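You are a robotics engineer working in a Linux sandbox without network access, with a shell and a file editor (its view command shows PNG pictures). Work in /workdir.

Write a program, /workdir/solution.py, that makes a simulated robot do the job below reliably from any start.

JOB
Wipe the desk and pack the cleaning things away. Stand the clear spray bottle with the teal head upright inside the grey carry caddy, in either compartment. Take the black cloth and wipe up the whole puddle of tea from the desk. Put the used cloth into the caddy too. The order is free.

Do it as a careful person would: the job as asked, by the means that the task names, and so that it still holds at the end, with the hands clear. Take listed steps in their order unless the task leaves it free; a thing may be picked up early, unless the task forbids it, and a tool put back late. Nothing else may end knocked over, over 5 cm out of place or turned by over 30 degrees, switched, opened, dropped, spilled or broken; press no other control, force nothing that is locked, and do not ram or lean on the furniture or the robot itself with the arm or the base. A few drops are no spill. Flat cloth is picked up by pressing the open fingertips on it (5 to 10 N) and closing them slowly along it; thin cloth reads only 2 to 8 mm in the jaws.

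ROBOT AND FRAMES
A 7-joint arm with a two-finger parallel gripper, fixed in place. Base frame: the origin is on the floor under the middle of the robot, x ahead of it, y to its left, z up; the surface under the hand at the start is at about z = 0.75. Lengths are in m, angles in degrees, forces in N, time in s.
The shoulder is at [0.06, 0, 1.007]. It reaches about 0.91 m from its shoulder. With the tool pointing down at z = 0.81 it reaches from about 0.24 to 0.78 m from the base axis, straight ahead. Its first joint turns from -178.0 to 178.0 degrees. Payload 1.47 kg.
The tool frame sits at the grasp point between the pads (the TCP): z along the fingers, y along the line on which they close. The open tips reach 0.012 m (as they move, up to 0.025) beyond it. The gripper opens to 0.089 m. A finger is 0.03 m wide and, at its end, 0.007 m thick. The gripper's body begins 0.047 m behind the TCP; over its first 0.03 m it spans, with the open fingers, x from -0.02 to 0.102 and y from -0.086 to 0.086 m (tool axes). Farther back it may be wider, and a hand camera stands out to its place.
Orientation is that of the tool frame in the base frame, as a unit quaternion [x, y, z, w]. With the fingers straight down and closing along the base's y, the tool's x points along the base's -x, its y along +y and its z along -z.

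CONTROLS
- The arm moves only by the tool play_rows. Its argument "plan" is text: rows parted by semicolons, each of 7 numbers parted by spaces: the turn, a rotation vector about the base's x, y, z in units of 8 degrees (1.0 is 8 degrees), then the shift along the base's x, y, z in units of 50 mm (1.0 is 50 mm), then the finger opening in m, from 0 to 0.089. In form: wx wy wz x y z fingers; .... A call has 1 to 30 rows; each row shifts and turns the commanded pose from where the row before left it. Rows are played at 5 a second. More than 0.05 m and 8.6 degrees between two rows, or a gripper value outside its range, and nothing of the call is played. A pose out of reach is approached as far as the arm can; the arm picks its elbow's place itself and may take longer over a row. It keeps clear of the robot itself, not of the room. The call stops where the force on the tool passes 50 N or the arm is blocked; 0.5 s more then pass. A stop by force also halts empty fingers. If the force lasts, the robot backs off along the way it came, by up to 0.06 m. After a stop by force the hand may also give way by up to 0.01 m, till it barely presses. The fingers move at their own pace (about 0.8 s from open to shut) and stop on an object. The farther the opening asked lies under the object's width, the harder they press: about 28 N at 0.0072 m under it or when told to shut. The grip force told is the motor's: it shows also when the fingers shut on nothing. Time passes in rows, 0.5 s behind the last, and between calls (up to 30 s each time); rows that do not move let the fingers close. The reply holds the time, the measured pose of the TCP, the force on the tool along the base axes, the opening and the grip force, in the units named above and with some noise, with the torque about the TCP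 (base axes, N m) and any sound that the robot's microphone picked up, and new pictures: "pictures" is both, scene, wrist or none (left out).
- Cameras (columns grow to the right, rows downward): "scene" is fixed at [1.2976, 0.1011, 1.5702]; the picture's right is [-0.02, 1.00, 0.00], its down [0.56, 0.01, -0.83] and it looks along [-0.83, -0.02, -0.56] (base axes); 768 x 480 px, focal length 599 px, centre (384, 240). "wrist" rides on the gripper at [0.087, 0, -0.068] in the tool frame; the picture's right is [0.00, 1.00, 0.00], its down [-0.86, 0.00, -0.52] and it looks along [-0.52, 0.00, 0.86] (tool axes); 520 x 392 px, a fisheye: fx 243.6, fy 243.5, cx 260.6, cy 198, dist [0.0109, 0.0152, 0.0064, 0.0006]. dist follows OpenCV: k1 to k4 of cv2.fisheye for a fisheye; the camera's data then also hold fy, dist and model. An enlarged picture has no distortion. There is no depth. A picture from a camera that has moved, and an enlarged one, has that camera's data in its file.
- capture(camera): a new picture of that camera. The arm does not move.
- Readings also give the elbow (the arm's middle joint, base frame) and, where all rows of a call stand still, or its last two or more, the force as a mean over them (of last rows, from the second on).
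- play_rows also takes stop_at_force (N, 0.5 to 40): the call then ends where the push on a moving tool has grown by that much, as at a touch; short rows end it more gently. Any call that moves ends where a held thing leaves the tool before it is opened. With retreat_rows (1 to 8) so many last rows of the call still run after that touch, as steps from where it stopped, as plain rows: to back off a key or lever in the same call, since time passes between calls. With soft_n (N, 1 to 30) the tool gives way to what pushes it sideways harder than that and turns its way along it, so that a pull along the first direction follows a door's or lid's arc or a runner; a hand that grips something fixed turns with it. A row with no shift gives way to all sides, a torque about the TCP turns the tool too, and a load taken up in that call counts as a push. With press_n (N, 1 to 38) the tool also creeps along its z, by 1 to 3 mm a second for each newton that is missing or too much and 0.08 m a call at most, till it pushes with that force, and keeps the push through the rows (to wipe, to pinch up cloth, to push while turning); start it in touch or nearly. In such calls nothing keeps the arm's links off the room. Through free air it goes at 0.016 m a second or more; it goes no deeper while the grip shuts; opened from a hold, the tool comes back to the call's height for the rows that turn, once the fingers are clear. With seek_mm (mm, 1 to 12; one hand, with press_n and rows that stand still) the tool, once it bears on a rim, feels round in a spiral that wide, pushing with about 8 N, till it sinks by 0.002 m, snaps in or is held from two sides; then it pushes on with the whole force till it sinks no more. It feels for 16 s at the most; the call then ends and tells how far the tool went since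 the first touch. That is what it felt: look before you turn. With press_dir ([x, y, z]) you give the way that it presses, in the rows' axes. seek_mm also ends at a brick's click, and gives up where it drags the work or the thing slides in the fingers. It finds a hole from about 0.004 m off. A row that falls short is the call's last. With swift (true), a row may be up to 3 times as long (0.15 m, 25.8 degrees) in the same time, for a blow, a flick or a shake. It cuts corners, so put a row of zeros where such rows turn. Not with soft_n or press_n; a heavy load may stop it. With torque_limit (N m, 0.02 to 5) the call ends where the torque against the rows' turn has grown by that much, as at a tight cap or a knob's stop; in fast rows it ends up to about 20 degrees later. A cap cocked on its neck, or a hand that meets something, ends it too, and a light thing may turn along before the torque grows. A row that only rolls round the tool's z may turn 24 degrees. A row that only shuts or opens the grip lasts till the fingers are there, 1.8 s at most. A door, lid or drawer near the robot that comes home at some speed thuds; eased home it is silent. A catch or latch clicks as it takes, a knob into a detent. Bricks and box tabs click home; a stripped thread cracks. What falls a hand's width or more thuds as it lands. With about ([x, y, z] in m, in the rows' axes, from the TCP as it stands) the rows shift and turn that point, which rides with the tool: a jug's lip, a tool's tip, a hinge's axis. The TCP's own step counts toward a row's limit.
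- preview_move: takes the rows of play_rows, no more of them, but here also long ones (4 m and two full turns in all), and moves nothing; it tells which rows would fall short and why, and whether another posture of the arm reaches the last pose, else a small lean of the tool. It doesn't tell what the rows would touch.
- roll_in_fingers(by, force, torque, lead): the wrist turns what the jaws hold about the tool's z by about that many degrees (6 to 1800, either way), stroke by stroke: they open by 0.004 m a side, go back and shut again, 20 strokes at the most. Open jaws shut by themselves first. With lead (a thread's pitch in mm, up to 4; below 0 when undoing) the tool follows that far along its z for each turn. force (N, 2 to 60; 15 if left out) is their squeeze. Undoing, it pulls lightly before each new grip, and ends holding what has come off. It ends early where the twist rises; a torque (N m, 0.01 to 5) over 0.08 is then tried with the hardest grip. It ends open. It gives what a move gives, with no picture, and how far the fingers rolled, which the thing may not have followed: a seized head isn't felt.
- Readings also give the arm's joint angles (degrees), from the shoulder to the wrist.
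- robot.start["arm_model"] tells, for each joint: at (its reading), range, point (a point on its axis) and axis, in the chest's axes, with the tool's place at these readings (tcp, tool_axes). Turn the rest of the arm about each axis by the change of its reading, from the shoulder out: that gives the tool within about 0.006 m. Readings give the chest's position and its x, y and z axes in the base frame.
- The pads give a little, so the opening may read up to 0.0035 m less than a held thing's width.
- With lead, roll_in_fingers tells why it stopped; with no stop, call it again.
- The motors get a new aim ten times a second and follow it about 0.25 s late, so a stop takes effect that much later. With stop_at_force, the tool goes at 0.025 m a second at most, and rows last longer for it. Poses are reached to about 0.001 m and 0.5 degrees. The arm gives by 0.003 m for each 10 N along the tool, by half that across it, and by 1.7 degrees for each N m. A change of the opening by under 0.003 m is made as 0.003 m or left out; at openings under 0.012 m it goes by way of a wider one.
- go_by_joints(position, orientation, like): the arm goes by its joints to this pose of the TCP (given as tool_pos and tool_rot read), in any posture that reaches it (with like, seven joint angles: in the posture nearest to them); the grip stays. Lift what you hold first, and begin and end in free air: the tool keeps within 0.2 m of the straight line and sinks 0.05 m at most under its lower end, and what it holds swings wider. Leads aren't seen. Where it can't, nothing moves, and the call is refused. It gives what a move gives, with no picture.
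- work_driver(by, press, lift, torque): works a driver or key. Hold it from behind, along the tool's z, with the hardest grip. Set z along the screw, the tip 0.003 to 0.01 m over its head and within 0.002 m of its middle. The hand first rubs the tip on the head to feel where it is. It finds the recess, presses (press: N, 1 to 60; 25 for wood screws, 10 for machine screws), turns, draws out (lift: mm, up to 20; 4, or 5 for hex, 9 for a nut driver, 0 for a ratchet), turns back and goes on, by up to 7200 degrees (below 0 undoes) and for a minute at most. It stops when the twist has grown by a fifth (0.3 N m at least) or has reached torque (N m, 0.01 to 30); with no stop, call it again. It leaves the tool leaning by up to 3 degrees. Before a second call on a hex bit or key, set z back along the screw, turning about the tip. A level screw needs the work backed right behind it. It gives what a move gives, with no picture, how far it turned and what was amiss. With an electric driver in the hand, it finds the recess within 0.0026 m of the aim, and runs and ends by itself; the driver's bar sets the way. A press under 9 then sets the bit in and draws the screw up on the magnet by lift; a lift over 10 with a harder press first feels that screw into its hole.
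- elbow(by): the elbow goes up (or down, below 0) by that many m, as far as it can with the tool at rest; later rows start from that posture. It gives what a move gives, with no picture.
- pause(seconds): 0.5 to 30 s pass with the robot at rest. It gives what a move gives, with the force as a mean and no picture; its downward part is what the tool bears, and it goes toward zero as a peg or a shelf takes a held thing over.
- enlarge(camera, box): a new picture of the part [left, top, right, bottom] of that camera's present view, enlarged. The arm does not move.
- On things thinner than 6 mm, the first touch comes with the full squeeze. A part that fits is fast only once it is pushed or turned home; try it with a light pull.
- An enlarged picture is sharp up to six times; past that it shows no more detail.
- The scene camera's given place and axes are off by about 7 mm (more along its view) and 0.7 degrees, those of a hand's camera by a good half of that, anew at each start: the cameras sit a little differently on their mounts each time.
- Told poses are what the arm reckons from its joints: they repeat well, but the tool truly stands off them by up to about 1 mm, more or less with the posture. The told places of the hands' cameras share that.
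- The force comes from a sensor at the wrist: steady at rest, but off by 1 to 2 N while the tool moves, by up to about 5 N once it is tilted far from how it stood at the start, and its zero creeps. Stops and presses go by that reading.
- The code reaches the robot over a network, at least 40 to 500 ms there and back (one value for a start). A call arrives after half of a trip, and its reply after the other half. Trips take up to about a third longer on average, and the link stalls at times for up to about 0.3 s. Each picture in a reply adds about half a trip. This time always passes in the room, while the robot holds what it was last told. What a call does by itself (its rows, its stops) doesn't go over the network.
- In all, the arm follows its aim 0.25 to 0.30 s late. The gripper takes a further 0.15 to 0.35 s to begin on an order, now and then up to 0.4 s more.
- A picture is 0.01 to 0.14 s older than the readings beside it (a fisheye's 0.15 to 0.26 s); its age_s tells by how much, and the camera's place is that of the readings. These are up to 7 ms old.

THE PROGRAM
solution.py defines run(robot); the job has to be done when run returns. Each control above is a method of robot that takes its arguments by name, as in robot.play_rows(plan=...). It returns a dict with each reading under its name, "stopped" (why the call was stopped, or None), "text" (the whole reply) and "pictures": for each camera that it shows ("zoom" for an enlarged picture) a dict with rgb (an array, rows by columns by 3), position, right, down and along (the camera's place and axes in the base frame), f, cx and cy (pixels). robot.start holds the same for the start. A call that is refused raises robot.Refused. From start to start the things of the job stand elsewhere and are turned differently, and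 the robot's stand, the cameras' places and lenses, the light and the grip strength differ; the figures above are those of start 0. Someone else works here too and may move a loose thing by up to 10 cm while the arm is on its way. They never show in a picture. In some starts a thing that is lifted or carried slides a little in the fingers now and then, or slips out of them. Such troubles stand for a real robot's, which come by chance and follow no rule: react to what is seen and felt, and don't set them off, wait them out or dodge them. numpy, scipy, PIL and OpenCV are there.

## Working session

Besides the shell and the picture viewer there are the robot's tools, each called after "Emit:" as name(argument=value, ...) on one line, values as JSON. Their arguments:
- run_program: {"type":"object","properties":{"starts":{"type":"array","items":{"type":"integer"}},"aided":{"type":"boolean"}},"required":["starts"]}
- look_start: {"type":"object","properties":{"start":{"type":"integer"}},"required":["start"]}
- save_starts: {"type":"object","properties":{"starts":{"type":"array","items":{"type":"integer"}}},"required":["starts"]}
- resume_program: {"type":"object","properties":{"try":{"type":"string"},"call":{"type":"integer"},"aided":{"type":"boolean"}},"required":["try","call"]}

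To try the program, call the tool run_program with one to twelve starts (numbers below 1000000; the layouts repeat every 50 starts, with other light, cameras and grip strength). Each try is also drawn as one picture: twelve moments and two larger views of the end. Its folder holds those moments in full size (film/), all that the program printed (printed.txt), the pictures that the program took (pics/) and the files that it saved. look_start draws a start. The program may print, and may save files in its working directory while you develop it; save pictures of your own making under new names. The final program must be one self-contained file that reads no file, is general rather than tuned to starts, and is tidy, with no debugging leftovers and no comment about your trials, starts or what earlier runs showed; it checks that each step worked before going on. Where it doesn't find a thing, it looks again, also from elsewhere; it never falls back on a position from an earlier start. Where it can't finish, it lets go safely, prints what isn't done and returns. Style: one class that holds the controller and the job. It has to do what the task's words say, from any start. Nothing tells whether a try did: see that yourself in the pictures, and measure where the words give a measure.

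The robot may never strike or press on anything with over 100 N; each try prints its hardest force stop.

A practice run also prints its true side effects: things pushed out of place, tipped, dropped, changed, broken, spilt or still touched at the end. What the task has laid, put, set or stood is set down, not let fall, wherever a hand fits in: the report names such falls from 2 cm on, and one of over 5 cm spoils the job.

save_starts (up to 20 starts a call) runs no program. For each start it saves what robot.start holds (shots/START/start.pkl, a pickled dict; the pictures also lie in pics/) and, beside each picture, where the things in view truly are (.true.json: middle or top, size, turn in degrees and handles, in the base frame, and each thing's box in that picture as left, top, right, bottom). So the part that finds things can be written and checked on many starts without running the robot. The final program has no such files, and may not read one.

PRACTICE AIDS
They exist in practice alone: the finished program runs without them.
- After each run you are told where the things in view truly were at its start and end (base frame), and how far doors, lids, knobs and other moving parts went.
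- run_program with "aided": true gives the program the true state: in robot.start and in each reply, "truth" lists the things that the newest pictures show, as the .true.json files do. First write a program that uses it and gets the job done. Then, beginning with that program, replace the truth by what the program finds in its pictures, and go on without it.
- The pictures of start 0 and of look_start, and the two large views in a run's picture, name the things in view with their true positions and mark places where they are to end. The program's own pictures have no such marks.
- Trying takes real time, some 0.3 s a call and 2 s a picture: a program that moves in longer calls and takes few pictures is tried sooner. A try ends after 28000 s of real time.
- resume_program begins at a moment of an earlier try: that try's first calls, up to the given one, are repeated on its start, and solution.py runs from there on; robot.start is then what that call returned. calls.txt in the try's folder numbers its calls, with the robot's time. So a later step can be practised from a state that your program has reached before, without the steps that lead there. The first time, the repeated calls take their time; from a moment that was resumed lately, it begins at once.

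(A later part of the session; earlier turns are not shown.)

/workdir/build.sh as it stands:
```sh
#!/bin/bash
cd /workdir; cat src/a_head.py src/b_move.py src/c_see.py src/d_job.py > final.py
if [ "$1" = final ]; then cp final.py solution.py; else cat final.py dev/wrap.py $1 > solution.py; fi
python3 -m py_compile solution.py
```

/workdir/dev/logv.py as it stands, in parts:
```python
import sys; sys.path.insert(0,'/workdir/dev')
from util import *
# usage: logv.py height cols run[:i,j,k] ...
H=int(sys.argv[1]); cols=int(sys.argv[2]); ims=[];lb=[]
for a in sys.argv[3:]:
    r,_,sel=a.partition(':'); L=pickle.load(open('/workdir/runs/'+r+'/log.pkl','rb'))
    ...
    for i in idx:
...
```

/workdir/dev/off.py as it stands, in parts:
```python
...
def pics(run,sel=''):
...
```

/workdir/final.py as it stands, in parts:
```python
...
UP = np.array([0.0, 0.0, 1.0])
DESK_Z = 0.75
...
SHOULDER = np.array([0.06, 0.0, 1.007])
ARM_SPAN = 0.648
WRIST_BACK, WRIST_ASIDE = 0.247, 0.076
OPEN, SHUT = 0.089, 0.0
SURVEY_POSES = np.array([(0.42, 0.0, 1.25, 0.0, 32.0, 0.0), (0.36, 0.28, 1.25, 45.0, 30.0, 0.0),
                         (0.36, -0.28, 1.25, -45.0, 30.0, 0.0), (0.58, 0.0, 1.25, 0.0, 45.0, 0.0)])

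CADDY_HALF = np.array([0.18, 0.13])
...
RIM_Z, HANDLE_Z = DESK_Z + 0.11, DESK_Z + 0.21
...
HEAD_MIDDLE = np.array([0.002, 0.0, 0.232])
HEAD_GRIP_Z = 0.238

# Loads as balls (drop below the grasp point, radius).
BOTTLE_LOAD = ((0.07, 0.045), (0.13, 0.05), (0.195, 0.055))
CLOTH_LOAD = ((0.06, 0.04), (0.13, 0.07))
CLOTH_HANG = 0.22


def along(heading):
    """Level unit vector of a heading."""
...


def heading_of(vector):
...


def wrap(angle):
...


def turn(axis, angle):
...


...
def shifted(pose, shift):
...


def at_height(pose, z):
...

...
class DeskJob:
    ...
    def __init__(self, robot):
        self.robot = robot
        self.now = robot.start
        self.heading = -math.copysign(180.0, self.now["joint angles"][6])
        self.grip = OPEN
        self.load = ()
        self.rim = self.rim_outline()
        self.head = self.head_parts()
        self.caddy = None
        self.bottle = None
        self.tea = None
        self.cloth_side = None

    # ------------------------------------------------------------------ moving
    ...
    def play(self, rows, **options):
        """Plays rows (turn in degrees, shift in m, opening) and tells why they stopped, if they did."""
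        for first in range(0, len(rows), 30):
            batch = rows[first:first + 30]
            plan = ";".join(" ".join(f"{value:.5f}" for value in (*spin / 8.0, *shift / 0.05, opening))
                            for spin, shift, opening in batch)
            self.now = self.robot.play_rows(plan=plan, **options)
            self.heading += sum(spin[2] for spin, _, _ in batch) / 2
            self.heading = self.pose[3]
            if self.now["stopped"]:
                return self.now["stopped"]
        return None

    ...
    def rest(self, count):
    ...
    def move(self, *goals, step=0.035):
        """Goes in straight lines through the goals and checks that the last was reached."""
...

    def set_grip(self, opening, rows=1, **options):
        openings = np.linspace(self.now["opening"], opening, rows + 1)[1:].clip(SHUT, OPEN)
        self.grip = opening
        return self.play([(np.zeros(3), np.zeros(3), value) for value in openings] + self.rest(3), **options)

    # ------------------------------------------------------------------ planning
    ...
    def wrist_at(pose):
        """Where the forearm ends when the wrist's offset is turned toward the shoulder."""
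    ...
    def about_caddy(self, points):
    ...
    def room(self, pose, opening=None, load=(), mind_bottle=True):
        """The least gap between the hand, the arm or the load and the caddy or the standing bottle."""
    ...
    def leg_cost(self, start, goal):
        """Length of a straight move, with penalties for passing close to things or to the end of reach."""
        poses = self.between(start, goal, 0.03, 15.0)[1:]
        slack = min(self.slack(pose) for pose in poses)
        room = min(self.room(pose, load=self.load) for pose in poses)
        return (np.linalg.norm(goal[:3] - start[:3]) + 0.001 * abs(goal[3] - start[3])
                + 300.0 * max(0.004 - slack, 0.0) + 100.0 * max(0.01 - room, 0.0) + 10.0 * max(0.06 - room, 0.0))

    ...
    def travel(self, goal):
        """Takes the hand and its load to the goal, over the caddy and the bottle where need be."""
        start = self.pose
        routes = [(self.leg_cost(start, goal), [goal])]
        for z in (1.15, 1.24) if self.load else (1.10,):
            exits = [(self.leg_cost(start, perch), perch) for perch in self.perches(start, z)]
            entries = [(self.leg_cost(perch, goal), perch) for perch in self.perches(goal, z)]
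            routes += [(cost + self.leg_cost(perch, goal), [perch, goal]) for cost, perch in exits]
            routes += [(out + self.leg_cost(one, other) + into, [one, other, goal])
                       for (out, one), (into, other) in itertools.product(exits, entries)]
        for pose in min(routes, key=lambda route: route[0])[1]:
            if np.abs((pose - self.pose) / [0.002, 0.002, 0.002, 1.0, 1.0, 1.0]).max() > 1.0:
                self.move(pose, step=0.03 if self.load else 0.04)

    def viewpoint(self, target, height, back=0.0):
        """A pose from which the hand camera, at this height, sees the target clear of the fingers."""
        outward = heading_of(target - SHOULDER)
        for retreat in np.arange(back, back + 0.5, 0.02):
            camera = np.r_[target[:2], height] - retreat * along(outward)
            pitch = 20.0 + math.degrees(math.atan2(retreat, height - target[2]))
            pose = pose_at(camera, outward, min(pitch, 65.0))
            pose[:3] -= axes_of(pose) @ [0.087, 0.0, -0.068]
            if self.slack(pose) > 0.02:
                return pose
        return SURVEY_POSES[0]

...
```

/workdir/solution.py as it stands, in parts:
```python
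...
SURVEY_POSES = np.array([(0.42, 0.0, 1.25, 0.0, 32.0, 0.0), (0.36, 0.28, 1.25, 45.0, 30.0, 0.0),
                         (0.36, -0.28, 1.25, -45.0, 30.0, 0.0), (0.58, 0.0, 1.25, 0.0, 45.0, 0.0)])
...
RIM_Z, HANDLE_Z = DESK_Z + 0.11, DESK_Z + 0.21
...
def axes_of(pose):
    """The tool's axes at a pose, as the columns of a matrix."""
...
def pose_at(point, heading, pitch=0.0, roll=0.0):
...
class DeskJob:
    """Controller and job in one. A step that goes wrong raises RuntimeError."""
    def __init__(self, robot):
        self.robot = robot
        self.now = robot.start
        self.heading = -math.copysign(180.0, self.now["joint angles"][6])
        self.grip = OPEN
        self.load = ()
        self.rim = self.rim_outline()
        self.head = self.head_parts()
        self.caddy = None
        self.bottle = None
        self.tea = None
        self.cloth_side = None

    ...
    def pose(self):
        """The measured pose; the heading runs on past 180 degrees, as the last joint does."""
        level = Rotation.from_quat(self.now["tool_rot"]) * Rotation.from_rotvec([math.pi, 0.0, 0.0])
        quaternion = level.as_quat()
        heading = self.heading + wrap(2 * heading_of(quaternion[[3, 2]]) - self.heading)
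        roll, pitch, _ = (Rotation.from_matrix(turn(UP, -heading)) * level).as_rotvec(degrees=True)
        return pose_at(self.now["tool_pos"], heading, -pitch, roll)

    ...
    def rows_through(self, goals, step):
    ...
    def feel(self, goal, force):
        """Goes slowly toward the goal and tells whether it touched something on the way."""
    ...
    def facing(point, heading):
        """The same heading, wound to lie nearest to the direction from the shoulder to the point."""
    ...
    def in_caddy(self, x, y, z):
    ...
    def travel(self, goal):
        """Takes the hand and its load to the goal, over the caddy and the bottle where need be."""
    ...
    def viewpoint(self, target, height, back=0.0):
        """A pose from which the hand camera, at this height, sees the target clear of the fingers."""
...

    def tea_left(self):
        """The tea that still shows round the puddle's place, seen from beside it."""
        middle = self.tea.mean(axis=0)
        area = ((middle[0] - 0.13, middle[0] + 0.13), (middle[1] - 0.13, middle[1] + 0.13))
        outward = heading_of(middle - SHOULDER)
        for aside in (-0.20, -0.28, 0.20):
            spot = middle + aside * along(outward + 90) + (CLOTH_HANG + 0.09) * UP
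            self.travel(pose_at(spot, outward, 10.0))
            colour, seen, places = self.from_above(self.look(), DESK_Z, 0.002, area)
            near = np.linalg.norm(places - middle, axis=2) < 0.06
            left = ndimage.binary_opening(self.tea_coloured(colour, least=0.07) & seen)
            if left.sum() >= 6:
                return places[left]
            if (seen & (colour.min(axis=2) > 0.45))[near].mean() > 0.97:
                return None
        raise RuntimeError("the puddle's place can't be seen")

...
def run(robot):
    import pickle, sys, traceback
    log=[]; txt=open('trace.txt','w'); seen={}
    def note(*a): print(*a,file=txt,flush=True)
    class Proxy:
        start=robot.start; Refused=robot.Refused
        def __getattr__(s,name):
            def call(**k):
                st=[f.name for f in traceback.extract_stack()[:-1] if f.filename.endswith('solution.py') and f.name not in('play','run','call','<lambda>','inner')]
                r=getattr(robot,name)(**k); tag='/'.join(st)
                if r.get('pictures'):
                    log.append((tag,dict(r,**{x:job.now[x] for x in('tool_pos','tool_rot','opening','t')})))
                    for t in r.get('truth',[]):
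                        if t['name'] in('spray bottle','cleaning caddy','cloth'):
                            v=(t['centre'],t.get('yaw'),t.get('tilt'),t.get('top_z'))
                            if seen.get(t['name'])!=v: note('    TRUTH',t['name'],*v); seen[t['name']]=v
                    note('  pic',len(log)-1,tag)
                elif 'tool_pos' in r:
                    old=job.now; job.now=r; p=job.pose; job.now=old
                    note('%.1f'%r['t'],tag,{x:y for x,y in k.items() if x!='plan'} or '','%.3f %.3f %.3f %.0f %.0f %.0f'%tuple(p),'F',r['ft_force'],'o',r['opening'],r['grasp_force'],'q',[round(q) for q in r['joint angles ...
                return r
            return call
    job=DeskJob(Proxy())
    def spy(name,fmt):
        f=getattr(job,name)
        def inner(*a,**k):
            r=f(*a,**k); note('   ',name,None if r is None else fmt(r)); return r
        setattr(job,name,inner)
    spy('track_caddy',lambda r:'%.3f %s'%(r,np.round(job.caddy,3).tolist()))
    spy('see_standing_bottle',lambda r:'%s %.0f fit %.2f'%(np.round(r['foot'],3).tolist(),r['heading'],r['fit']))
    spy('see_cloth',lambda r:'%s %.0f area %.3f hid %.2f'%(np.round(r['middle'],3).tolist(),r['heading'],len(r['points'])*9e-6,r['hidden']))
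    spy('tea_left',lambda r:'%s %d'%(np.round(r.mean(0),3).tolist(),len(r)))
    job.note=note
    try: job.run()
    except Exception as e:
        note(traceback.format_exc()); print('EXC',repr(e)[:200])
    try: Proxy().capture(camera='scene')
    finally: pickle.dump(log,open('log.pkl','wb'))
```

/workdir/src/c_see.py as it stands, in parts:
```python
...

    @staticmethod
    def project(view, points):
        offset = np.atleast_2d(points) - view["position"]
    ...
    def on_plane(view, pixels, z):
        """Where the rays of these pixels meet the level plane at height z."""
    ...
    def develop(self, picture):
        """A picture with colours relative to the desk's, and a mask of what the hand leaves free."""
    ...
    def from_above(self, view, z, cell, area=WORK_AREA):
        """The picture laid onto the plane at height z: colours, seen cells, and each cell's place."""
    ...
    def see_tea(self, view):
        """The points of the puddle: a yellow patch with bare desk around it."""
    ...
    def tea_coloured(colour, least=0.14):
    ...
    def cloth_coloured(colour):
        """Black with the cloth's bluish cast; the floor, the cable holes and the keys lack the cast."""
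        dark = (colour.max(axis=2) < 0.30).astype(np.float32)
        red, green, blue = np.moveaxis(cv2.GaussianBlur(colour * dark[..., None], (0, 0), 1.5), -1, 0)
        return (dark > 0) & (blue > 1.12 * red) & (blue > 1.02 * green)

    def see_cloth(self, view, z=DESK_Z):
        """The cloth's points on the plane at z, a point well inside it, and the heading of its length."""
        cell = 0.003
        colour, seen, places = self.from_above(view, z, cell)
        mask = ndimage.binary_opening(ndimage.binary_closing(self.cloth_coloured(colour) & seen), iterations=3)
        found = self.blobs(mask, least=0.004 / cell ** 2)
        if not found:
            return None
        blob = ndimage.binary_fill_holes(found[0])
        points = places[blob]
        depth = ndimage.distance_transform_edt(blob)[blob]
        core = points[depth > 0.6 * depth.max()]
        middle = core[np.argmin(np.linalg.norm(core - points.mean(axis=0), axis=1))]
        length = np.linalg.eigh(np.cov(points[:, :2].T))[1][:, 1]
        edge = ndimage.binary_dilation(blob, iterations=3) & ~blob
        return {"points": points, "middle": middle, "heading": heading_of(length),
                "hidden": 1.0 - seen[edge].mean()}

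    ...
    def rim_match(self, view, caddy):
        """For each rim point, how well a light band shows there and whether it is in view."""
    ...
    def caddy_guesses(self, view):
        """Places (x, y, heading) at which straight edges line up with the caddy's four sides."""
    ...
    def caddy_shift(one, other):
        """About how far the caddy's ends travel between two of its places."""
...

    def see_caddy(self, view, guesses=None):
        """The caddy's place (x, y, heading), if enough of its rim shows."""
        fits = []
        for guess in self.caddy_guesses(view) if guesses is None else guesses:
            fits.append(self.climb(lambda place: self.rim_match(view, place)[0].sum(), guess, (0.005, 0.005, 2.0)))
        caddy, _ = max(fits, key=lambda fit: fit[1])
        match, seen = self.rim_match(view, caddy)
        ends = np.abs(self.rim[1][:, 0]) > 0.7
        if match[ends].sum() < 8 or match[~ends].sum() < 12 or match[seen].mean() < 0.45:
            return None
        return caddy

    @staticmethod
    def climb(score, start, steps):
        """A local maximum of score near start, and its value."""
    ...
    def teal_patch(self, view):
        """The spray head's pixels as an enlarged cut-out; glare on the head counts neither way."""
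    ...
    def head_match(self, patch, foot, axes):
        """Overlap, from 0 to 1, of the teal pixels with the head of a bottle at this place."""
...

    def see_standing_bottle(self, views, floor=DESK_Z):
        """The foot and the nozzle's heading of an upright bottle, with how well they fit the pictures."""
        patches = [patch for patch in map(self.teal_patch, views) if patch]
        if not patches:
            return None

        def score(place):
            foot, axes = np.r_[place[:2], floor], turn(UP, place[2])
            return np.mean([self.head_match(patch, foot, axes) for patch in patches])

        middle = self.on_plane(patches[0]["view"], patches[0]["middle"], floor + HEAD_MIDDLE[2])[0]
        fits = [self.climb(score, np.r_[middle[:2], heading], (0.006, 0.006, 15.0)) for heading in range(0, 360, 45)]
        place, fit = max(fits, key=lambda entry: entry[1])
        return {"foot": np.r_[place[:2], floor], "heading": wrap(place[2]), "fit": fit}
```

View /workdir/v/a.png

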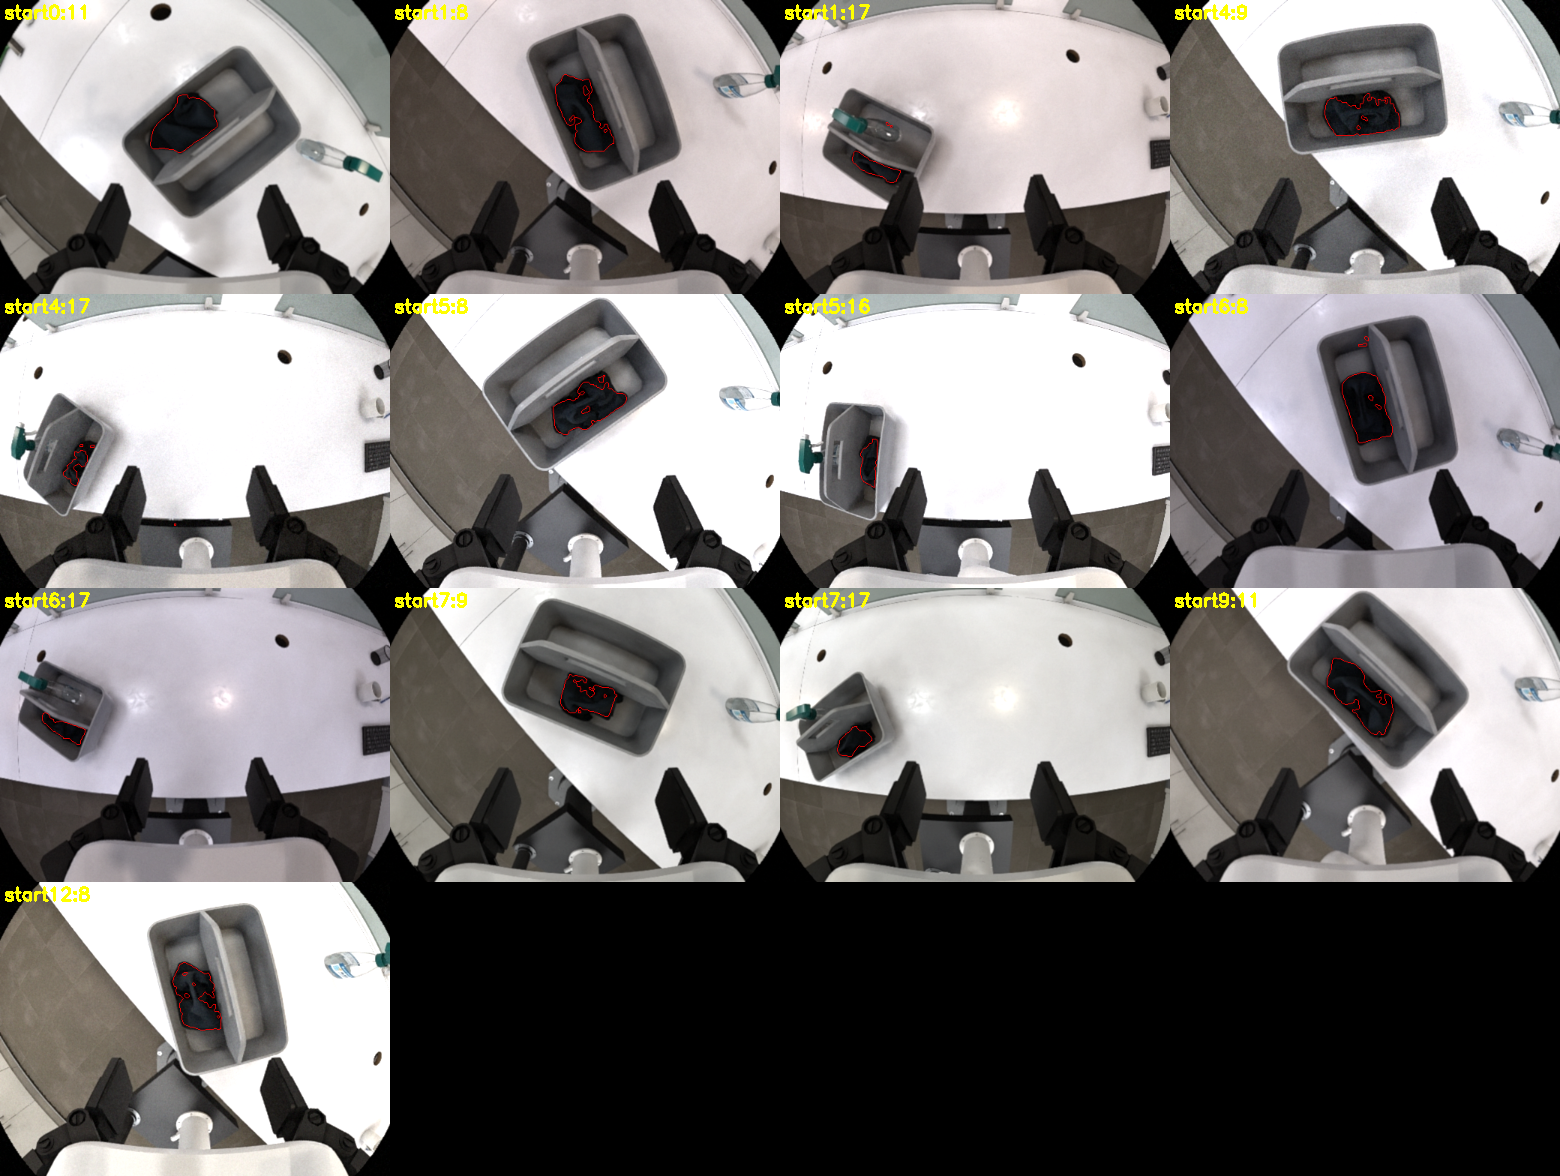

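```bash
cd /workdir && cp -r src src_v1 && python3 - <<'E'
import re
def sub(path,a,b):
    s=open(path).read(); assert s.count(a)==1,(path,a,s.count(a)); open(path,'w').write(s.replace(a,b))
A,B,C='src/a_head.py','src/b_move.py','src/c_see.py'
sub(A,'''# Loads as balls (drop below the grasp point, radius).
BOTTLE_LOAD = ((0.07, 0.045), (0.13, 0.05), (0.195, 0.055))
CLOTH_LOAD = ((0.06, 0.04), (0.13, 0.07))
CLOTH_HANG = 0.22
''','''HEAD_GRIP_Z = 0.236

# What the hand may hold, as balls (drop below the grasp point, radius), and the openings at which it is held.
LOADS = {None: (), "cloth": ((0.06, 0.04), (0.13, 0.07)), "bottle": ((0.07, 0.045), (0.13, 0.05), (0.195, 0.055))}
HELD_OPENINGS = {"cloth": (0.001, 0.045), "bottle": (0.017, 0.038)}
CLOTH_HANG = 0.22
ATTEMPTS = 5
''')
sub(A,"HEAD_GRIP_Z = 0.238\n\n","")
sub(A,"OPEN, SHUT = 0.089, 0.0\n","OPEN, SHUT = 0.089, 0.0\nEASY_POSTURE = [0.0, -41.0, 0.0, 117.0, 0.0, 72.0, 0.0]\n")
sub(B,'''        self.load = ()
        self.rim''','''        self.held = None
        self.taken_at = None
        self.rim''')
sub(B,"        self.tea = None\n        self.cloth_side = None\n","        self.cloth = None\n        self.tea = None\n")
sub(B,'''            if self.now["stopped"]:
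                return''','''            if self.held and not self.holds(self.held):
                raise RuntimeError(f"the {self.held} slipped out of the fingers")
            if self.now["stopped"]:
                return''')
sub(B,'''    def set_grip(self, opening, rows=1, **options):
        openings = np.linspace(self.now["opening"], opening, rows + 1)[1:].clip(SHUT, OPEN)
        self.grip = opening
        return self.play([(np.zeros(3), np.zeros(3), value) for value in openings] + self.rest(3), **options)
''','''    def rise(self, z):
        """Lifts the hand to height z, drawing it in where the arm doesn't reach straight up."""
        goal = at_height(self.pose, max(z, self.pose[2]))
        while np.linalg.norm(self.wrist_at(goal) - SHOULDER) > ARM_SPAN - 0.006 and goal[0] > 0.3:
            goal = shifted(goal, -0.01 * along(heading_of(goal[:3] - SHOULDER)))
        self.move(goal, step=0.02)

    def set_grip(self, *openings, **options):
        """Takes the fingers through these openings."""
        self.grip = openings[-1]
        return self.play([(np.zeros(3), np.zeros(3), opening) for opening in openings] + self.rest(3), **options)

    def holds(self, thing):
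        least, most = HELD_OPENINGS[thing]
        return least < self.now["opening"] < most

    def let_go(self, opening):
        self.held = None
        self.set_grip(*np.linspace(self.now["opening"], opening, 5)[1:])
''')
sub(B,"min(self.room(pose, load=self.load) for pose in poses)","min(self.room(pose, load=LOADS[self.held]) for pose in poses)")
sub(B,"for z in (1.15, 1.24) if self.load else (1.10,):","for z in (1.15, 1.24) if self.held else (1.10,):")
sub(B,"step=0.03 if self.load else 0.04","step=0.03 if self.held else 0.04")
sub(B,'''sees the target clear of the fingers."""
        outward = heading_of(target - SHOULDER)
''','''sees the target clear of fingers and load."""
        outward = heading_of(target - SHOULDER)
        if self.held:
            target = target - 0.24 * along(outward + 90)
''')
sub(C,'''        return (dark > 0) & (blue > 1.12 * red) & (blue > 1.02 * green)
''','''        bluish = ndimage.binary_opening((dark > 0) & (blue > 1.12 * red) & (blue > 1.02 * green))
        return ndimage.binary_dilation(bluish, iterations=6, mask=colour.max(axis=2) < 0.15)
''')
sub(C,'''    @staticmethod
    def rim_outline''','''    def see_packed_cloth(self, view):
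        """The cloth's visible area in the compartments (keys -1 and 1) and outside the caddy (key 0)."""
        cell = 0.003
        colour, seen, places = self.from_above(view, RIM_Z, cell)
        local = self.about_caddy(places[ndimage.binary_opening(self.cloth_coloured(colour) & seen, iterations=2)])
        beyond = (np.abs(local[:, :2]) - CADDY_HALF).max(axis=1)
        sides = (np.sign(local[:, 1]) * (beyond < 0.012))[beyond < 0.15]
        return {side: (sides == side).sum() * cell ** 2 for side in (-1, 0, 1)}

    @staticmethod
    def rim_outline''')
sub(C,'''    def see_caddy(self, view, guesses=None):
        """The caddy's place (x, y, heading), if enough of its rim shows."""
        fits = []
        for guess in self.caddy_guesses(view) if guesses is None else guesses:
            fits.append(self.climb(lambda place: self.rim_match(view, place)[0].sum(), guess, (0.005, 0.005, 2.0)))
        caddy, _ = max(fits, key=lambda fit: fit[1])
        match, seen = self.rim_match(view, caddy)
        ends = np.abs(self.rim[1][:, 0]) > 0.7
        if match[ends].sum() < 8 or match[~ends].sum() < 12 or match[seen].mean() < 0.45:
            return None
        return caddy
''','''    def see_caddy(self, view, least=0.5):
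        """The caddy's place (x, y, heading), if at least this share of its rim shows."""
        known = [] if self.caddy is None else [self.caddy]
        fits = [self.climb(lambda place: self.rim_match(view, place)[0].sum(), guess, (0.005, 0.005, 2.0))
                for guess in known + self.caddy_guesses(view)]
        caddy, _ = max(fits, key=lambda fit: fit[1])
        match, seen = self.rim_match(view, caddy)
        ends = np.abs(self.rim[1][:, 0]) > 0.7
        if match.mean() < least or min(match[ends].sum(), match[~ends].sum()) < 10 or match[seen].mean() < 0.65:
            return None
        if known:
            caddy[2] = self.caddy[2] + wrap(2 * (caddy[2] - self.caddy[2])) / 2
        return caddy
''')
s=open(C).read(); i=s.index("    def see_standing_bottle")
s=s[:i]+'''    def see_standing_bottle(self, view, headings=range(0, 360, 45)):
        """The foot and the nozzle's heading of the bottle, if it shows upright on the desk."""
        patch = self.teal_patch(view)
        if patch is None:
            return None

        def score(place):
            return self.head_match(patch, np.r_[place[:2], DESK_Z], turn(UP, place[2]))

        middle = self.on_plane(view, patch["middle"], DESK_Z + HEAD_MIDDLE[2])[0]
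        fits = [self.climb(score, np.r_[middle[:2], heading], (0.006, 0.006, 15.0)) for heading in headings]
        place, fit = max(fits, key=lambda entry: entry[1])
        return {"foot": np.r_[place[:2], DESK_Z], "heading": wrap(place[2]), "fit": fit} if fit > 0.68 else None

    def see_held_bottle(self, view):
        """How far below the grasp point the held bottle's foot is, and its lean toward the hand's heading."""
        patch, pose = self.teal_patch(view), self.pose
        if patch is None:
            return None

        def score(hold, flip):
            axes = turn(UP, pose[3]) @ turn((0.0, 1.0, 0.0), hold[3]) @ turn(UP, flip)
            return self.head_match(patch, pose[:3] - axes @ hold[:3], axes)

        fits = [self.climb(lambda hold: score(hold, flip), (0.0, 0.0, HEAD_GRIP_Z, 0.0), (0.005, 0.002, 0.005, 5.0))
                for flip in (0.0, 180.0)]
        hold, fit = max(fits, key=lambda entry: entry[1])
        return {"hold": hold, "fit": fit}
'''
open(C,'w').write(s)
E
cat > dev/held.py <<'E'
import sys,glob; sys.path.insert(0,'/workdir/dev')
from off import *
for r in sys.argv[1:]:
    L=list(pics(r)); B=None; out=[]
    for i,t,j,v,tr,cam in L:
        if 'spray bottle' in tr: B=tr['spray bottle']
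        if cam!='wrist' or 'bottle/look' not in t: continue
        if j.now['opening']<0.03:
            h=j.see_held_bottle(v); out.append('H%d %s %.2f (z %.3f)'%(i,np.round(h['hold']*[1e3,1e3,1e3,1]).astype(int).tolist(),h['fit'],j.pose[2]-B['centre'][2]+.1))
        elif j.pose[2]<1.0:
            b=j.see_standing_bottle(v,[B['yaw']]); out.append('G%d %s'%(i,b and '%s %.0f %.2f'%(np.round((b['foot']-B['centre'])[:2]*1e3).tolist(),b['heading']-B['yaw'],b['fit'])))
    print(r,'; '.join(out))
E
cat src/a_head.py src/b_move.py src/c_see.py src/d_job.py > final.py; python3 dev/held.py 009_start1 009_start4 009_start5 009_start6 009_start7 009_start10; python3 dev/logv.py 260 4 009_start1:9,10,11,12,13,14,15,16
```

```text
009_start1 G11 [2.0, 1.0] -0 0.95; H12 [2, -2, 230, 16] 0.98 (z 0.239); H13 [1, -2, 230, 15] 1.00 (z 0.240); H14 [15, 0, 236, 4] 1.00 (z 0.240); H15 [3, 0, 232, 10] 0.99 (z 0.241)
009_start4 G12 [2.0, -1.0] 0 0.97; H13 [4, -1, 230, 15] 0.98 (z 0.238); H14 [1, -1, 232, 10] 0.99 (z 0.238); H15 [0, -1, 233, 8] 1.00 (z 0.239)
009_start5 G11 [-1.0, -3.0] -0 0.98; H12 [12, -3, 232, 7] 0.99 (z 0.239); H13 [8, 3, 231, 12] 1.00 (z 0.239); H14 [9, 3, 229, 15] 1.00 (z 0.240)
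009_start6 G12 [-2.0, -2.0] 2 0.72; H13 [42, -4, 234, 29] 0.95 (z 0.239); H14 [-10, 3, 240, 12] 0.92 (z 0.239); H15 [-8, 3, 241, 7] 0.91 (z 0.239)
009_start7 G12 [-1.0, -4.0] -0 0.97; H13 [8, 2, 223, 19] 0.99 (z 0.238); H14 [5, 1, 224, 16] 1.00 (z 0.238); H15 [5, 0, 224, 13] 1.00 (z 0.238)
009_start10 G13 [1.0, 4.0] 3 0.84; H14 [-17, -3, 240, 12] 0.98 (z 0.239); H15 [-17, -1, 237, 14] 1.00 (z 0.239); H16 [-15, -1, 242, 6] 1.00 (z 0.240)
```

View /workdir/v/a.png

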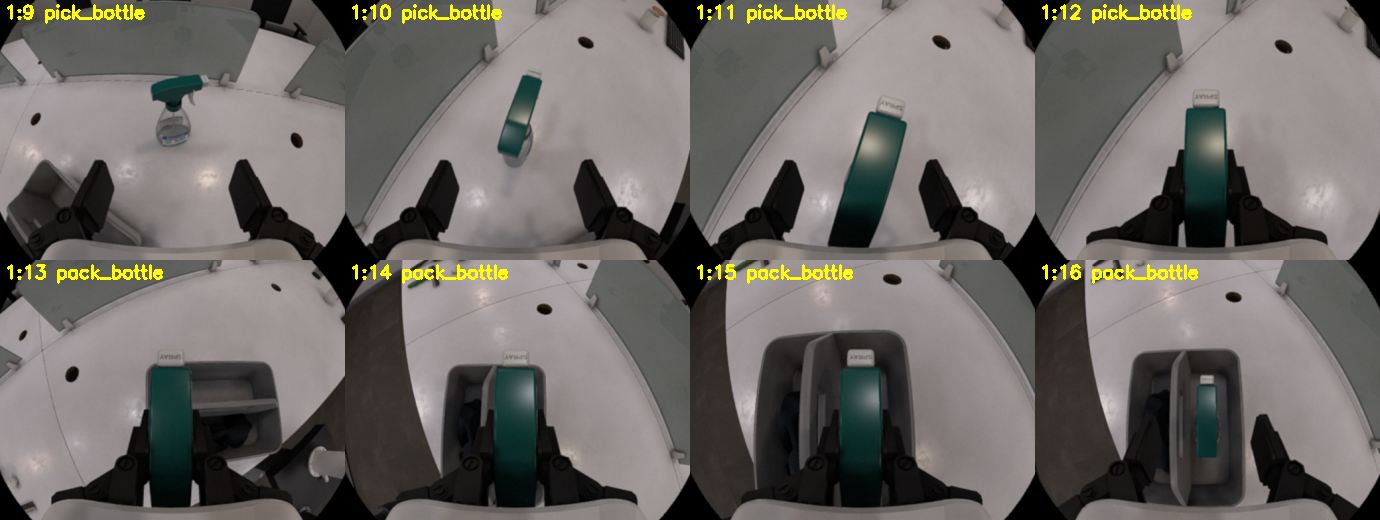

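```bash
cd /workdir && python3 - <<'E'
C='src/c_see.py'; s=open(C).read(); open(C,'w').write(s[:s.index("\n    def see_held_bottle")])
E
cat > src/d_job.py <<'E'

    # ------------------------------------------------------------------ looking

    def look(self, camera="wrist"):
        return self.develop(self.robot.capture(camera=camera)["pictures"][camera])

    def search(self, see, name, *first):
        """What see finds in a picture taken from the poses given first, or else from elsewhere."""
        for pose in (*first, *SURVEY_POSES):
            self.travel(pose)
            found = see(self.look())
            if found is not None:
                return found
        found = see(self.look("scene"))
        if found is None:
            raise RuntimeError(f"the {name} was not found")
        return found

    def find_caddy(self):
        """Finds the caddy anew and tells whether it still stands where it was last seen."""
        first = [] if self.caddy is None else [self.viewpoint(self.in_caddy(0.0, 0.0, RIM_Z), 1.30)]
        before, self.caddy = self.caddy, self.search(self.see_caddy, "caddy", *first)
        return before is not None and self.caddy_shift(self.caddy, before) < 0.025

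    def caddy_stayed(self):
        """Refines the caddy's place from close by; False if it doesn't show where it was."""
        caddy = self.see_caddy(self.look(), least=0.25)
        if caddy is None or self.caddy_shift(caddy, self.caddy) > 0.025:
            return False
        self.caddy = caddy
        return True

    def go_over_caddy(self, plan):
        """Goes to the pose that plan gives for the caddy's place, and again if the caddy has been moved."""
        for attempt in range(ATTEMPTS):
            unmoved = self.find_caddy()
            self.travel(plan())
            if self.caddy_stayed() or (attempt and unmoved):
                return
        raise RuntimeError("the caddy's place stays uncertain")

    def find_cloth(self):
        first = [] if self.cloth is None else [self.viewpoint(self.cloth["middle"], 1.30)]
        self.cloth = self.search(self.see_cloth, "cloth", *first)

    def find_bottle(self):
        """Looks at the bottle aslant, so that the front and the back of its head can be told apart."""
        first = [] if self.bottle is None else [self.viewpoint(self.bottle["foot"] + 0.2 * UP, 1.22, 0.2)]
        self.bottle = self.search(self.see_standing_bottle, "standing bottle", *first)

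    def survey(self):
        """Turns the hand camera to the desk and notes where the things are."""
        self.move(pose_at(SURVEY_POSES[0][:3], 0.0), step=0.04)
        self.move(SURVEY_POSES[0])
        view = self.look()
        self.caddy, self.bottle = self.see_caddy(view), self.see_standing_bottle(view)
        self.cloth, self.tea = self.see_cloth(view), self.see_tea(view)
        if self.caddy is None:
            self.find_caddy()
        if self.bottle is None:
            self.find_bottle()

    # ------------------------------------------------------------------ taking the cloth

    def clear_pose(self, point, headings, opening, reach=0.0):
        """A pose at the point with the fingers near upright, in reach and well clear of things."""
        def cost(pose):
            room = self.room(pose, opening) - reach
            slack = min(self.slack(pose), self.slack(shifted(pose, 0.1 * UP)))
            return (100.0 * max(0.015 - slack, 0.0) + 20.0 * max(0.04 - room, 0.0) + 0.01 * np.hypot(*pose[4:])
                    + 0.001 * abs(pose[3] - heading_of(point - SHOULDER)))

        return min((pose_at(point, self.facing(point, heading), pitch)
                    for heading in headings for pitch in (0.0, 10.0, 20.0, 30.0)), key=cost)

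    @staticmethod
    def covered(points, by):
        """The share of the points that lie on or right beside the other points."""
        return float((spatial.cKDTree(by[:, :2]).query(points[::10, :2])[0] < 0.012).mean())

    def pinch(self, pose):
        """Presses the open fingertips on the cloth at the pose, gathers it between them and lifts it."""
        if not self.feel(shifted(pose, -0.017 * UP), 4.0):
            raise RuntimeError("the fingers did not reach the cloth")
        self.taken_at = self.pose
        for _ in range(8):
            self.grip = min(self.now["opening"], OPEN)
            self.play(self.rest(4), press_n=7.0)
            if not self.set_grip(*np.arange(self.grip - 0.0045, 0.012, -0.0045), SHUT, press_n=7.0):
                break
        if not self.holds("cloth"):
            raise RuntimeError("the pinch missed the cloth")
        self.held = "cloth"
        self.rise(pose[2] + CLOTH_HANG + 0.05)

    def pick_cloth(self):
        """Takes the cloth by its middle."""
        self.set_grip(OPEN)
        for _ in range(ATTEMPTS):
            self.find_cloth()
            heading = self.cloth["heading"]
            pose = self.clear_pose(self.cloth["middle"] + 0.02 * UP, (heading, heading + 180), OPEN)
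            self.travel(at_height(pose, DESK_Z + 0.13))
            again = self.see_cloth(self.look())
            if again is not None and self.covered(again["points"], self.cloth["points"]) > 0.9:
                break
        self.pinch(pose)

    # ------------------------------------------------------------------ wiping

    def wipe(self, tea):
        """Presses the cloth onto the tea and works outward in a spiral over all of it."""
        middle = tea.mean(axis=0)
        extent = np.linalg.norm(tea - middle, axis=1).max() + 0.005
        pose = self.clear_pose(middle + 0.03 * UP, range(-90, 91, 15), SHUT, reach=extent)
        self.travel(at_height(pose, DESK_Z + CLOTH_HANG + 0.07))
        self.move(at_height(pose, DESK_Z + 0.15), step=0.02)
        if not self.feel(at_height(pose, DESK_Z + 0.015), 4.0) or self.pose[2] > DESK_Z + 0.07:
            raise RuntimeError("the cloth did not come down on the desk")
        pose = at_height(pose, self.pose[2])
        spiral = [shifted(pose, min(extent, 0.02 * angle / 360) * along(angle))
                  for angle in np.arange(30.0, 360.0 * (extent / 0.02 + 1.0), 30.0)]
        spiral = [spot for spot in spiral if self.room(spot, SHUT) > 0.008]
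        stopped = self.play(self.rows_through([*spiral, pose], 0.015), press_n=6.0)
        if stopped:
            raise RuntimeError(f"the wiping ended early: {stopped}")
        self.rise(DESK_Z + CLOTH_HANG + 0.07)

    def tea_left(self):
        """The tea that still shows round the puddle's place, seen from beside it."""
        middle = self.tea.mean(axis=0)
        area = ((middle[0] - 0.13, middle[0] + 0.13), (middle[1] - 0.13, middle[1] + 0.13))
        outward = heading_of(middle - SHOULDER)
        for aside in (-0.20, -0.28, 0.20):
            spot = middle + aside * along(outward + 90) + (CLOTH_HANG + 0.09) * UP
            self.travel(pose_at(spot, outward, 10.0))
            colour, seen, places = self.from_above(self.look(), DESK_Z, 0.002, area)
            near = np.linalg.norm(places - middle, axis=2) < 0.06
            left = ndimage.binary_opening(self.tea_coloured(colour, least=0.07) & seen)
            if left.sum() >= 6:
                return places[left]
            if (seen & (colour.min(axis=2) > 0.45))[near].mean() > 0.97:
                return None
        raise RuntimeError("the puddle's place can't be seen")

    def wipe_up(self):
        if self.tea is None:
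            self.tea = self.search(self.see_tea, "puddle")
        if self.held != "cloth":
            self.pick_cloth()
        tea = self.tea
        for _ in range(ATTEMPTS):
            self.wipe(tea)
            tea = self.tea_left()
            if tea is None:
                return
        raise RuntimeError("some tea stays on the desk")

    # ------------------------------------------------------------------ packing the cloth

    def cloth_side(self):
        """The compartment (-1 or 1) that the cloth lies in, or None if it isn't wholly in one."""
        self.find_caddy()
        areas = self.see_packed_cloth(self.look())
        side = max((-1, 1), key=areas.get)
        return side if areas[side] > 0.003 and areas[0] + areas[-side] < 0.1 * areas[side] else None

    def bottle_side(self):
        """The compartment that the bottle was last seen standing in, or None."""
        if self.bottle is None:
            return None
        x, y, _ = self.about_caddy(self.bottle["foot"])[0]
        return int(np.sign(y)) if abs(x) < CADDY_HALF[0] - 0.04 and 0.02 < abs(y) < CADDY_HALF[1] - 0.03 else None

    def cloth_spot(self, side):
        """The cost and the pose for setting the cloth down in one compartment."""
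        options = []
        for flip, x, pitch, lean in itertools.product((0, 180), (0.0, -0.05, 0.05), (0.0, 15.0, 30.0),
                                                      (10.0, 0.0, -12.0, -25.0, -38.0)):
            point = self.in_caddy(x, side * 0.066, DESK_Z + 0.09)
            pose = pose_at(point, self.facing(point, self.caddy[2] + flip), pitch, lean * side * (1 if flip else -1))
            slack = min(self.slack(pose), self.slack(at_height(pose, RIM_Z + CLOTH_HANG + 0.02)))
            if slack < -0.05:
                continue
            while self.room(pose, 0.03) < 0.012 and pose[2] < 1.1:
                pose[2] += 0.01
            cost = (100.0 * max(0.012 - slack, 0.0) + 5.0 * (pose[2] - point[2]) + 0.003 * pitch + abs(x)
                    + 0.003 * abs(lean - 10.0) + 0.0005 * abs(pose[3] - heading_of(point - SHOULDER)))
            options.append((cost, pose))
        return min(options, key=lambda option: option[0], default=(math.inf, None))

    def side_for_cloth(self):
        if self.bottle_side():
            return -self.bottle_side()
        return min((-1, 1), key=lambda side: self.cloth_spot(side)[0] + self.bottle_spot(-side, 45.0)[0])

    def lower_cloth(self):
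        """Lowers the hanging cloth along the divider into one compartment and lets go there."""
        side, top = None, RIM_Z + CLOTH_HANG + 0.02

        def plan():
            nonlocal side
            side = self.side_for_cloth()
            if self.cloth_spot(side)[1] is None:
                raise RuntimeError("the caddy is out of reach")
            return at_height(self.cloth_spot(side)[1], top)

        self.go_over_caddy(plan)
        pose = self.cloth_spot(side)[1]
        leaning = shifted(at_height(pose, top), -0.025 * side * along(self.caddy[2] + 90))
        self.move(leaning, at_height(leaning, HANDLE_Z + 0.06), at_height(pose, HANDLE_Z + 0.03), step=0.015)
        self.feel(pose, 6.0)
        self.let_go(max(0.03, self.now["opening"] + 0.02))
        self.rise(HANDLE_Z + 0.09)
        self.set_grip(OPEN)

    def pack_cloth(self):
        if self.held != "cloth":
            if self.cloth_side():
                return
            self.pick_cloth()
        self.lower_cloth()
        if not self.cloth_side():
            raise RuntimeError("the cloth doesn't lie wholly in a compartment")

    # ------------------------------------------------------------------ the bottle

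    def head_grasp(self):
        """A pose with the head between the pads. Where a square hold is out of reach it is
        askew, and the closing jaws turn the bottle on its foot."""
        options = []
        foot, heading = self.bottle["foot"], self.bottle["heading"]
        for flip, pitch, skew in itertools.product((0, 180), (45.0, 55.0, 65.0), np.arange(-48.0, 49.0, 4.0)):
            point = foot + HEAD_GRIP_Z * UP + (0.022 * along(heading) if flip else 0.0)
            pose = pose_at(point, self.facing(point, heading + flip + skew), pitch)
            if min(self.slack(pose), self.slack(shifted(pose, 0.025 * UP))) > 0.012:
                options.append((abs(skew) + 1.5 * pitch + 0.2 * flip, pose))
        for _, pose in sorted(options, key=lambda option: option[0]):
            if self.room(pose, OPEN, mind_bottle=False) > 0.01:
                return pose
        raise RuntimeError("the bottle is out of reach")

    def bottle_stayed(self):
        """Refines the bottle's place from close by; False if it doesn't show where it was."""
        before = self.bottle
        bottle = self.see_standing_bottle(self.look(), [before["heading"] + aside for aside in (-20.0, 20.0)])
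        if bottle is None:
            return False
        self.bottle = bottle
        return np.linalg.norm(bottle["foot"] - before["foot"]) < 0.02 and abs(wrap(bottle["heading"] - before["heading"])) < 25.0

    def pick_bottle(self):
        """Closes in on the head in stages, with a look at each, and lifts the bottle by it."""
        self.set_grip(OPEN)
        self.find_bottle()
        grasp = self.head_grasp()
        self.travel(shifted(grasp, -0.11 * axes_of(grasp)[:, 2]))
        for back in (0.06, 0.0):
            if not self.bottle_stayed():
                raise RuntimeError("the bottle isn't where it was")
            grasp = self.head_grasp()
            self.move(shifted(grasp, -0.06 * axes_of(grasp)[:, 2]), shifted(grasp, -back * axes_of(grasp)[:, 2]), step=0.015)
        self.look()
        self.set_grip(*np.arange(OPEN - 0.007, 0.012, -0.007), SHUT)
        if not self.holds("bottle"):
            raise RuntimeError("the jaws missed the bottle's head")
        self.bottle, self.held, self.taken_at = None, "bottle", grasp
        self.move(shifted(grasp, 0.025 * UP), step=0.01)
        self.look()

    def bottle_spot(self, side, pitch):
        """The cost and the hand's pose for standing the bottle in one compartment."""
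        options = []
        for flip, x, skew in itertools.product((0, 180), (0.0, -0.04, 0.04, -0.075, 0.075), (0, -12, 12, -24, 24)):
            point = self.in_caddy(x, side * 0.056, DESK_Z + 0.004 + HEAD_GRIP_Z)
            pose = pose_at(point, self.facing(point, self.caddy[2] + flip + skew), pitch)
            slack = min(self.slack(pose), self.slack(shifted(pose, 0.15 * UP)))
            options.append((100.0 * max(0.012 - slack, 0.0) + 3.0 * max(0.07 - slack, 0.0) + abs(x)
                            + 0.01 * abs(skew), pose))
        return min(options, key=lambda option: option[0])

    def lower_bottle(self, side):
        """Stands the held bottle on the floor of one compartment and lets go there."""
        pitch = self.taken_at[4]
        self.go_over_caddy(lambda: shifted(self.bottle_spot(side, pitch)[1], 0.15 * UP))
        pose = self.bottle_spot(side, pitch)[1]
        self.move(shifted(pose, 0.15 * UP), step=0.02)
        if not self.feel(shifted(pose, -0.02 * UP), 3.0) or self.pose[2] > pose[2] + 0.04:
            raise RuntimeError("the bottle did not come down on the caddy's floor")
        self.look()
        self.let_go(0.07)
        self.bottle = {"foot": at_height(pose, DESK_Z)[:3], "heading": pose[3]}
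        self.move(shifted(self.pose, 0.08 * UP - 0.03 * axes_of(pose)[:, 2]), step=0.02)

    def pack_bottle(self):
        if self.held != "bottle":
            if self.held:
                self.put_back()
            self.find_caddy()
            areas = self.see_packed_cloth(self.look())
            self.free_side = min((-1, 1), key=lambda side: (areas[side], self.bottle_spot(side, 45.0)[0]))
            self.find_bottle()
            if self.bottle_side():
                return
            self.pick_bottle()
        self.lower_bottle(self.free_side)
        self.find_bottle()
        if not self.bottle_side():
            raise RuntimeError("the bottle doesn't stand in a compartment")

    # ------------------------------------------------------------------ the job

    def put_back(self):
        """Sets what the hand holds down where it was taken."""
        self.travel(shifted(self.taken_at, (0.25 if self.held == "cloth" else 0.05) * UP))
        self.feel(shifted(self.taken_at, -0.01 * UP), 3.0)
        self.let_go(OPEN)
        self.rise(self.pose[2] + 0.1)

    def recover(self):
        """Takes the hand up and out of a step that went wrong."""
        if not (self.held and self.holds(self.held)):
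            self.let_go(max(self.now["opening"], 0.03))
        self.rise(1.15)

    def persist(self, step):
        """Tries a step till it works, and tells whether it did."""
        for attempt in range(ATTEMPTS):
            try:
                if attempt:
                    self.recover()
                step()
                return True
            except (RuntimeError, self.robot.Refused) as trouble:
                print(f"{step.__name__}: {trouble}")
        return False

    def withdraw(self):
        if self.held:
            self.put_back()
        self.travel(SURVEY_POSES[0])

    def run(self):
        self.persist(self.survey)
        steps = {"wiping up the tea": self.wipe_up, "packing the cloth": self.pack_cloth,
                 "packing the bottle": self.pack_bottle, "clearing the hand": self.withdraw}
        undone = [name for name, step in steps.items() if not self.persist(step)]
        print("Not done: " + ", ".join(undone) if undone else "Done.")


def run(robot):
    DeskJob(robot).run()
E
cat > dev/wrap.py <<'E'


# ---- development wrapper
HOOKS=[]
def run(robot):
    import pickle, sys, traceback
    log=[]; txt=open('trace.txt','w'); seen={}
    def note(*a): print(*a,file=txt,flush=True)
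    class Proxy:
        start=robot.start; Refused=robot.Refused
        def __getattr__(s,name):
            def call(**k):
                st=[f.name for f in traceback.extract_stack()[:-1] if f.filename.endswith('solution.py') and f.name not in('play','run','call','<lambda>','inner','persist','<listcomp>')]
                tag='/'.join(st)
                for h in HOOKS: k=h(job,tag,name,k) or k
                r=getattr(robot,name)(**k)
                if r.get('pictures'):
                    log.append((tag,dict(r,caddy=job.caddy,**{x:job.now[x] for x in('tool_pos','tool_rot','opening','t')})))
                    for t in r.get('truth',[]):
                        if t['name'] in('spray bottle','cleaning caddy','cloth'):
                            v=(t['centre'],t.get('yaw'),t.get('tilt'),t.get('top_z'))
                            if seen.get(t['name'])!=v: note('    TRUTH',t['name'],*v); seen[t['name']]=v
                    note('  pic',len(log)-1,tag)
                elif 'tool_pos' in r:
                    old=job.now; job.now=r; p=job.pose; job.now=old
                    note('%.1f'%r['t'],tag,{x:y for x,y in k.items() if x!='plan'} or '','%.3f %.3f %.3f %.0f %.0f %.0f'%tuple(p),'F',r['ft_force'],'o',r['opening'],r['grasp_force'],'T',r['torque'],'q',[round(q) for q in r['joint angles']],'elz %.2f'%r['elbow'][2],(r['stopped'] or '')[:110],r.get('sound') or '')
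                return r
            return call
    job=DeskJob(Proxy())
    def spy(name,fmt):
        f=getattr(job,name)
        def inner(*a,**k):
            r=f(*a,**k); note('   ',name,None if r is None else fmt(r)); return r
        inner.__name__=name
        setattr(job,name,inner)
    spy('see_caddy',lambda r:np.round(r,3).tolist())
    spy('see_standing_bottle',lambda r:'%s %.0f fit %.2f'%(np.round(r['foot'],3).tolist(),r['heading'],r['fit']))
    spy('see_cloth',lambda r:'%s %.0f area %.3f hid %.2f'%(np.round(r['middle'],3).tolist(),r['heading'],len(r['points'])*9e-6,r['hidden']))
    spy('see_packed_cloth',lambda r:{k:round(float(v),4) for k,v in r.items()})
    spy('tea_left',lambda r:'%s %d'%(np.round(r.mean(0),3).tolist(),len(r)))
    spy('recover',str)
    job.note=note
    try: job.run()
    except Exception as e:
        note(traceback.format_exc()); print('EXC',repr(e)[:200])
    try: Proxy().capture(camera='scene')
    finally: pickle.dump(log,open('log.pkl','wb'))
E
cat > dev/tr.sh <<'E'
#!/bin/bash
# compact trace of a run
cut -c1-300 /workdir/runs/$1/trace.txt | sed 's/ T \[.*elz [0-9.]*//; s/stopped in row/ROW/; s/the force on the tool changed by as much.*/touch/; s/travel\/move/tr/; s/stop_at_force/saf/'
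E
./build.sh && echo ok
```

```text
ok
```

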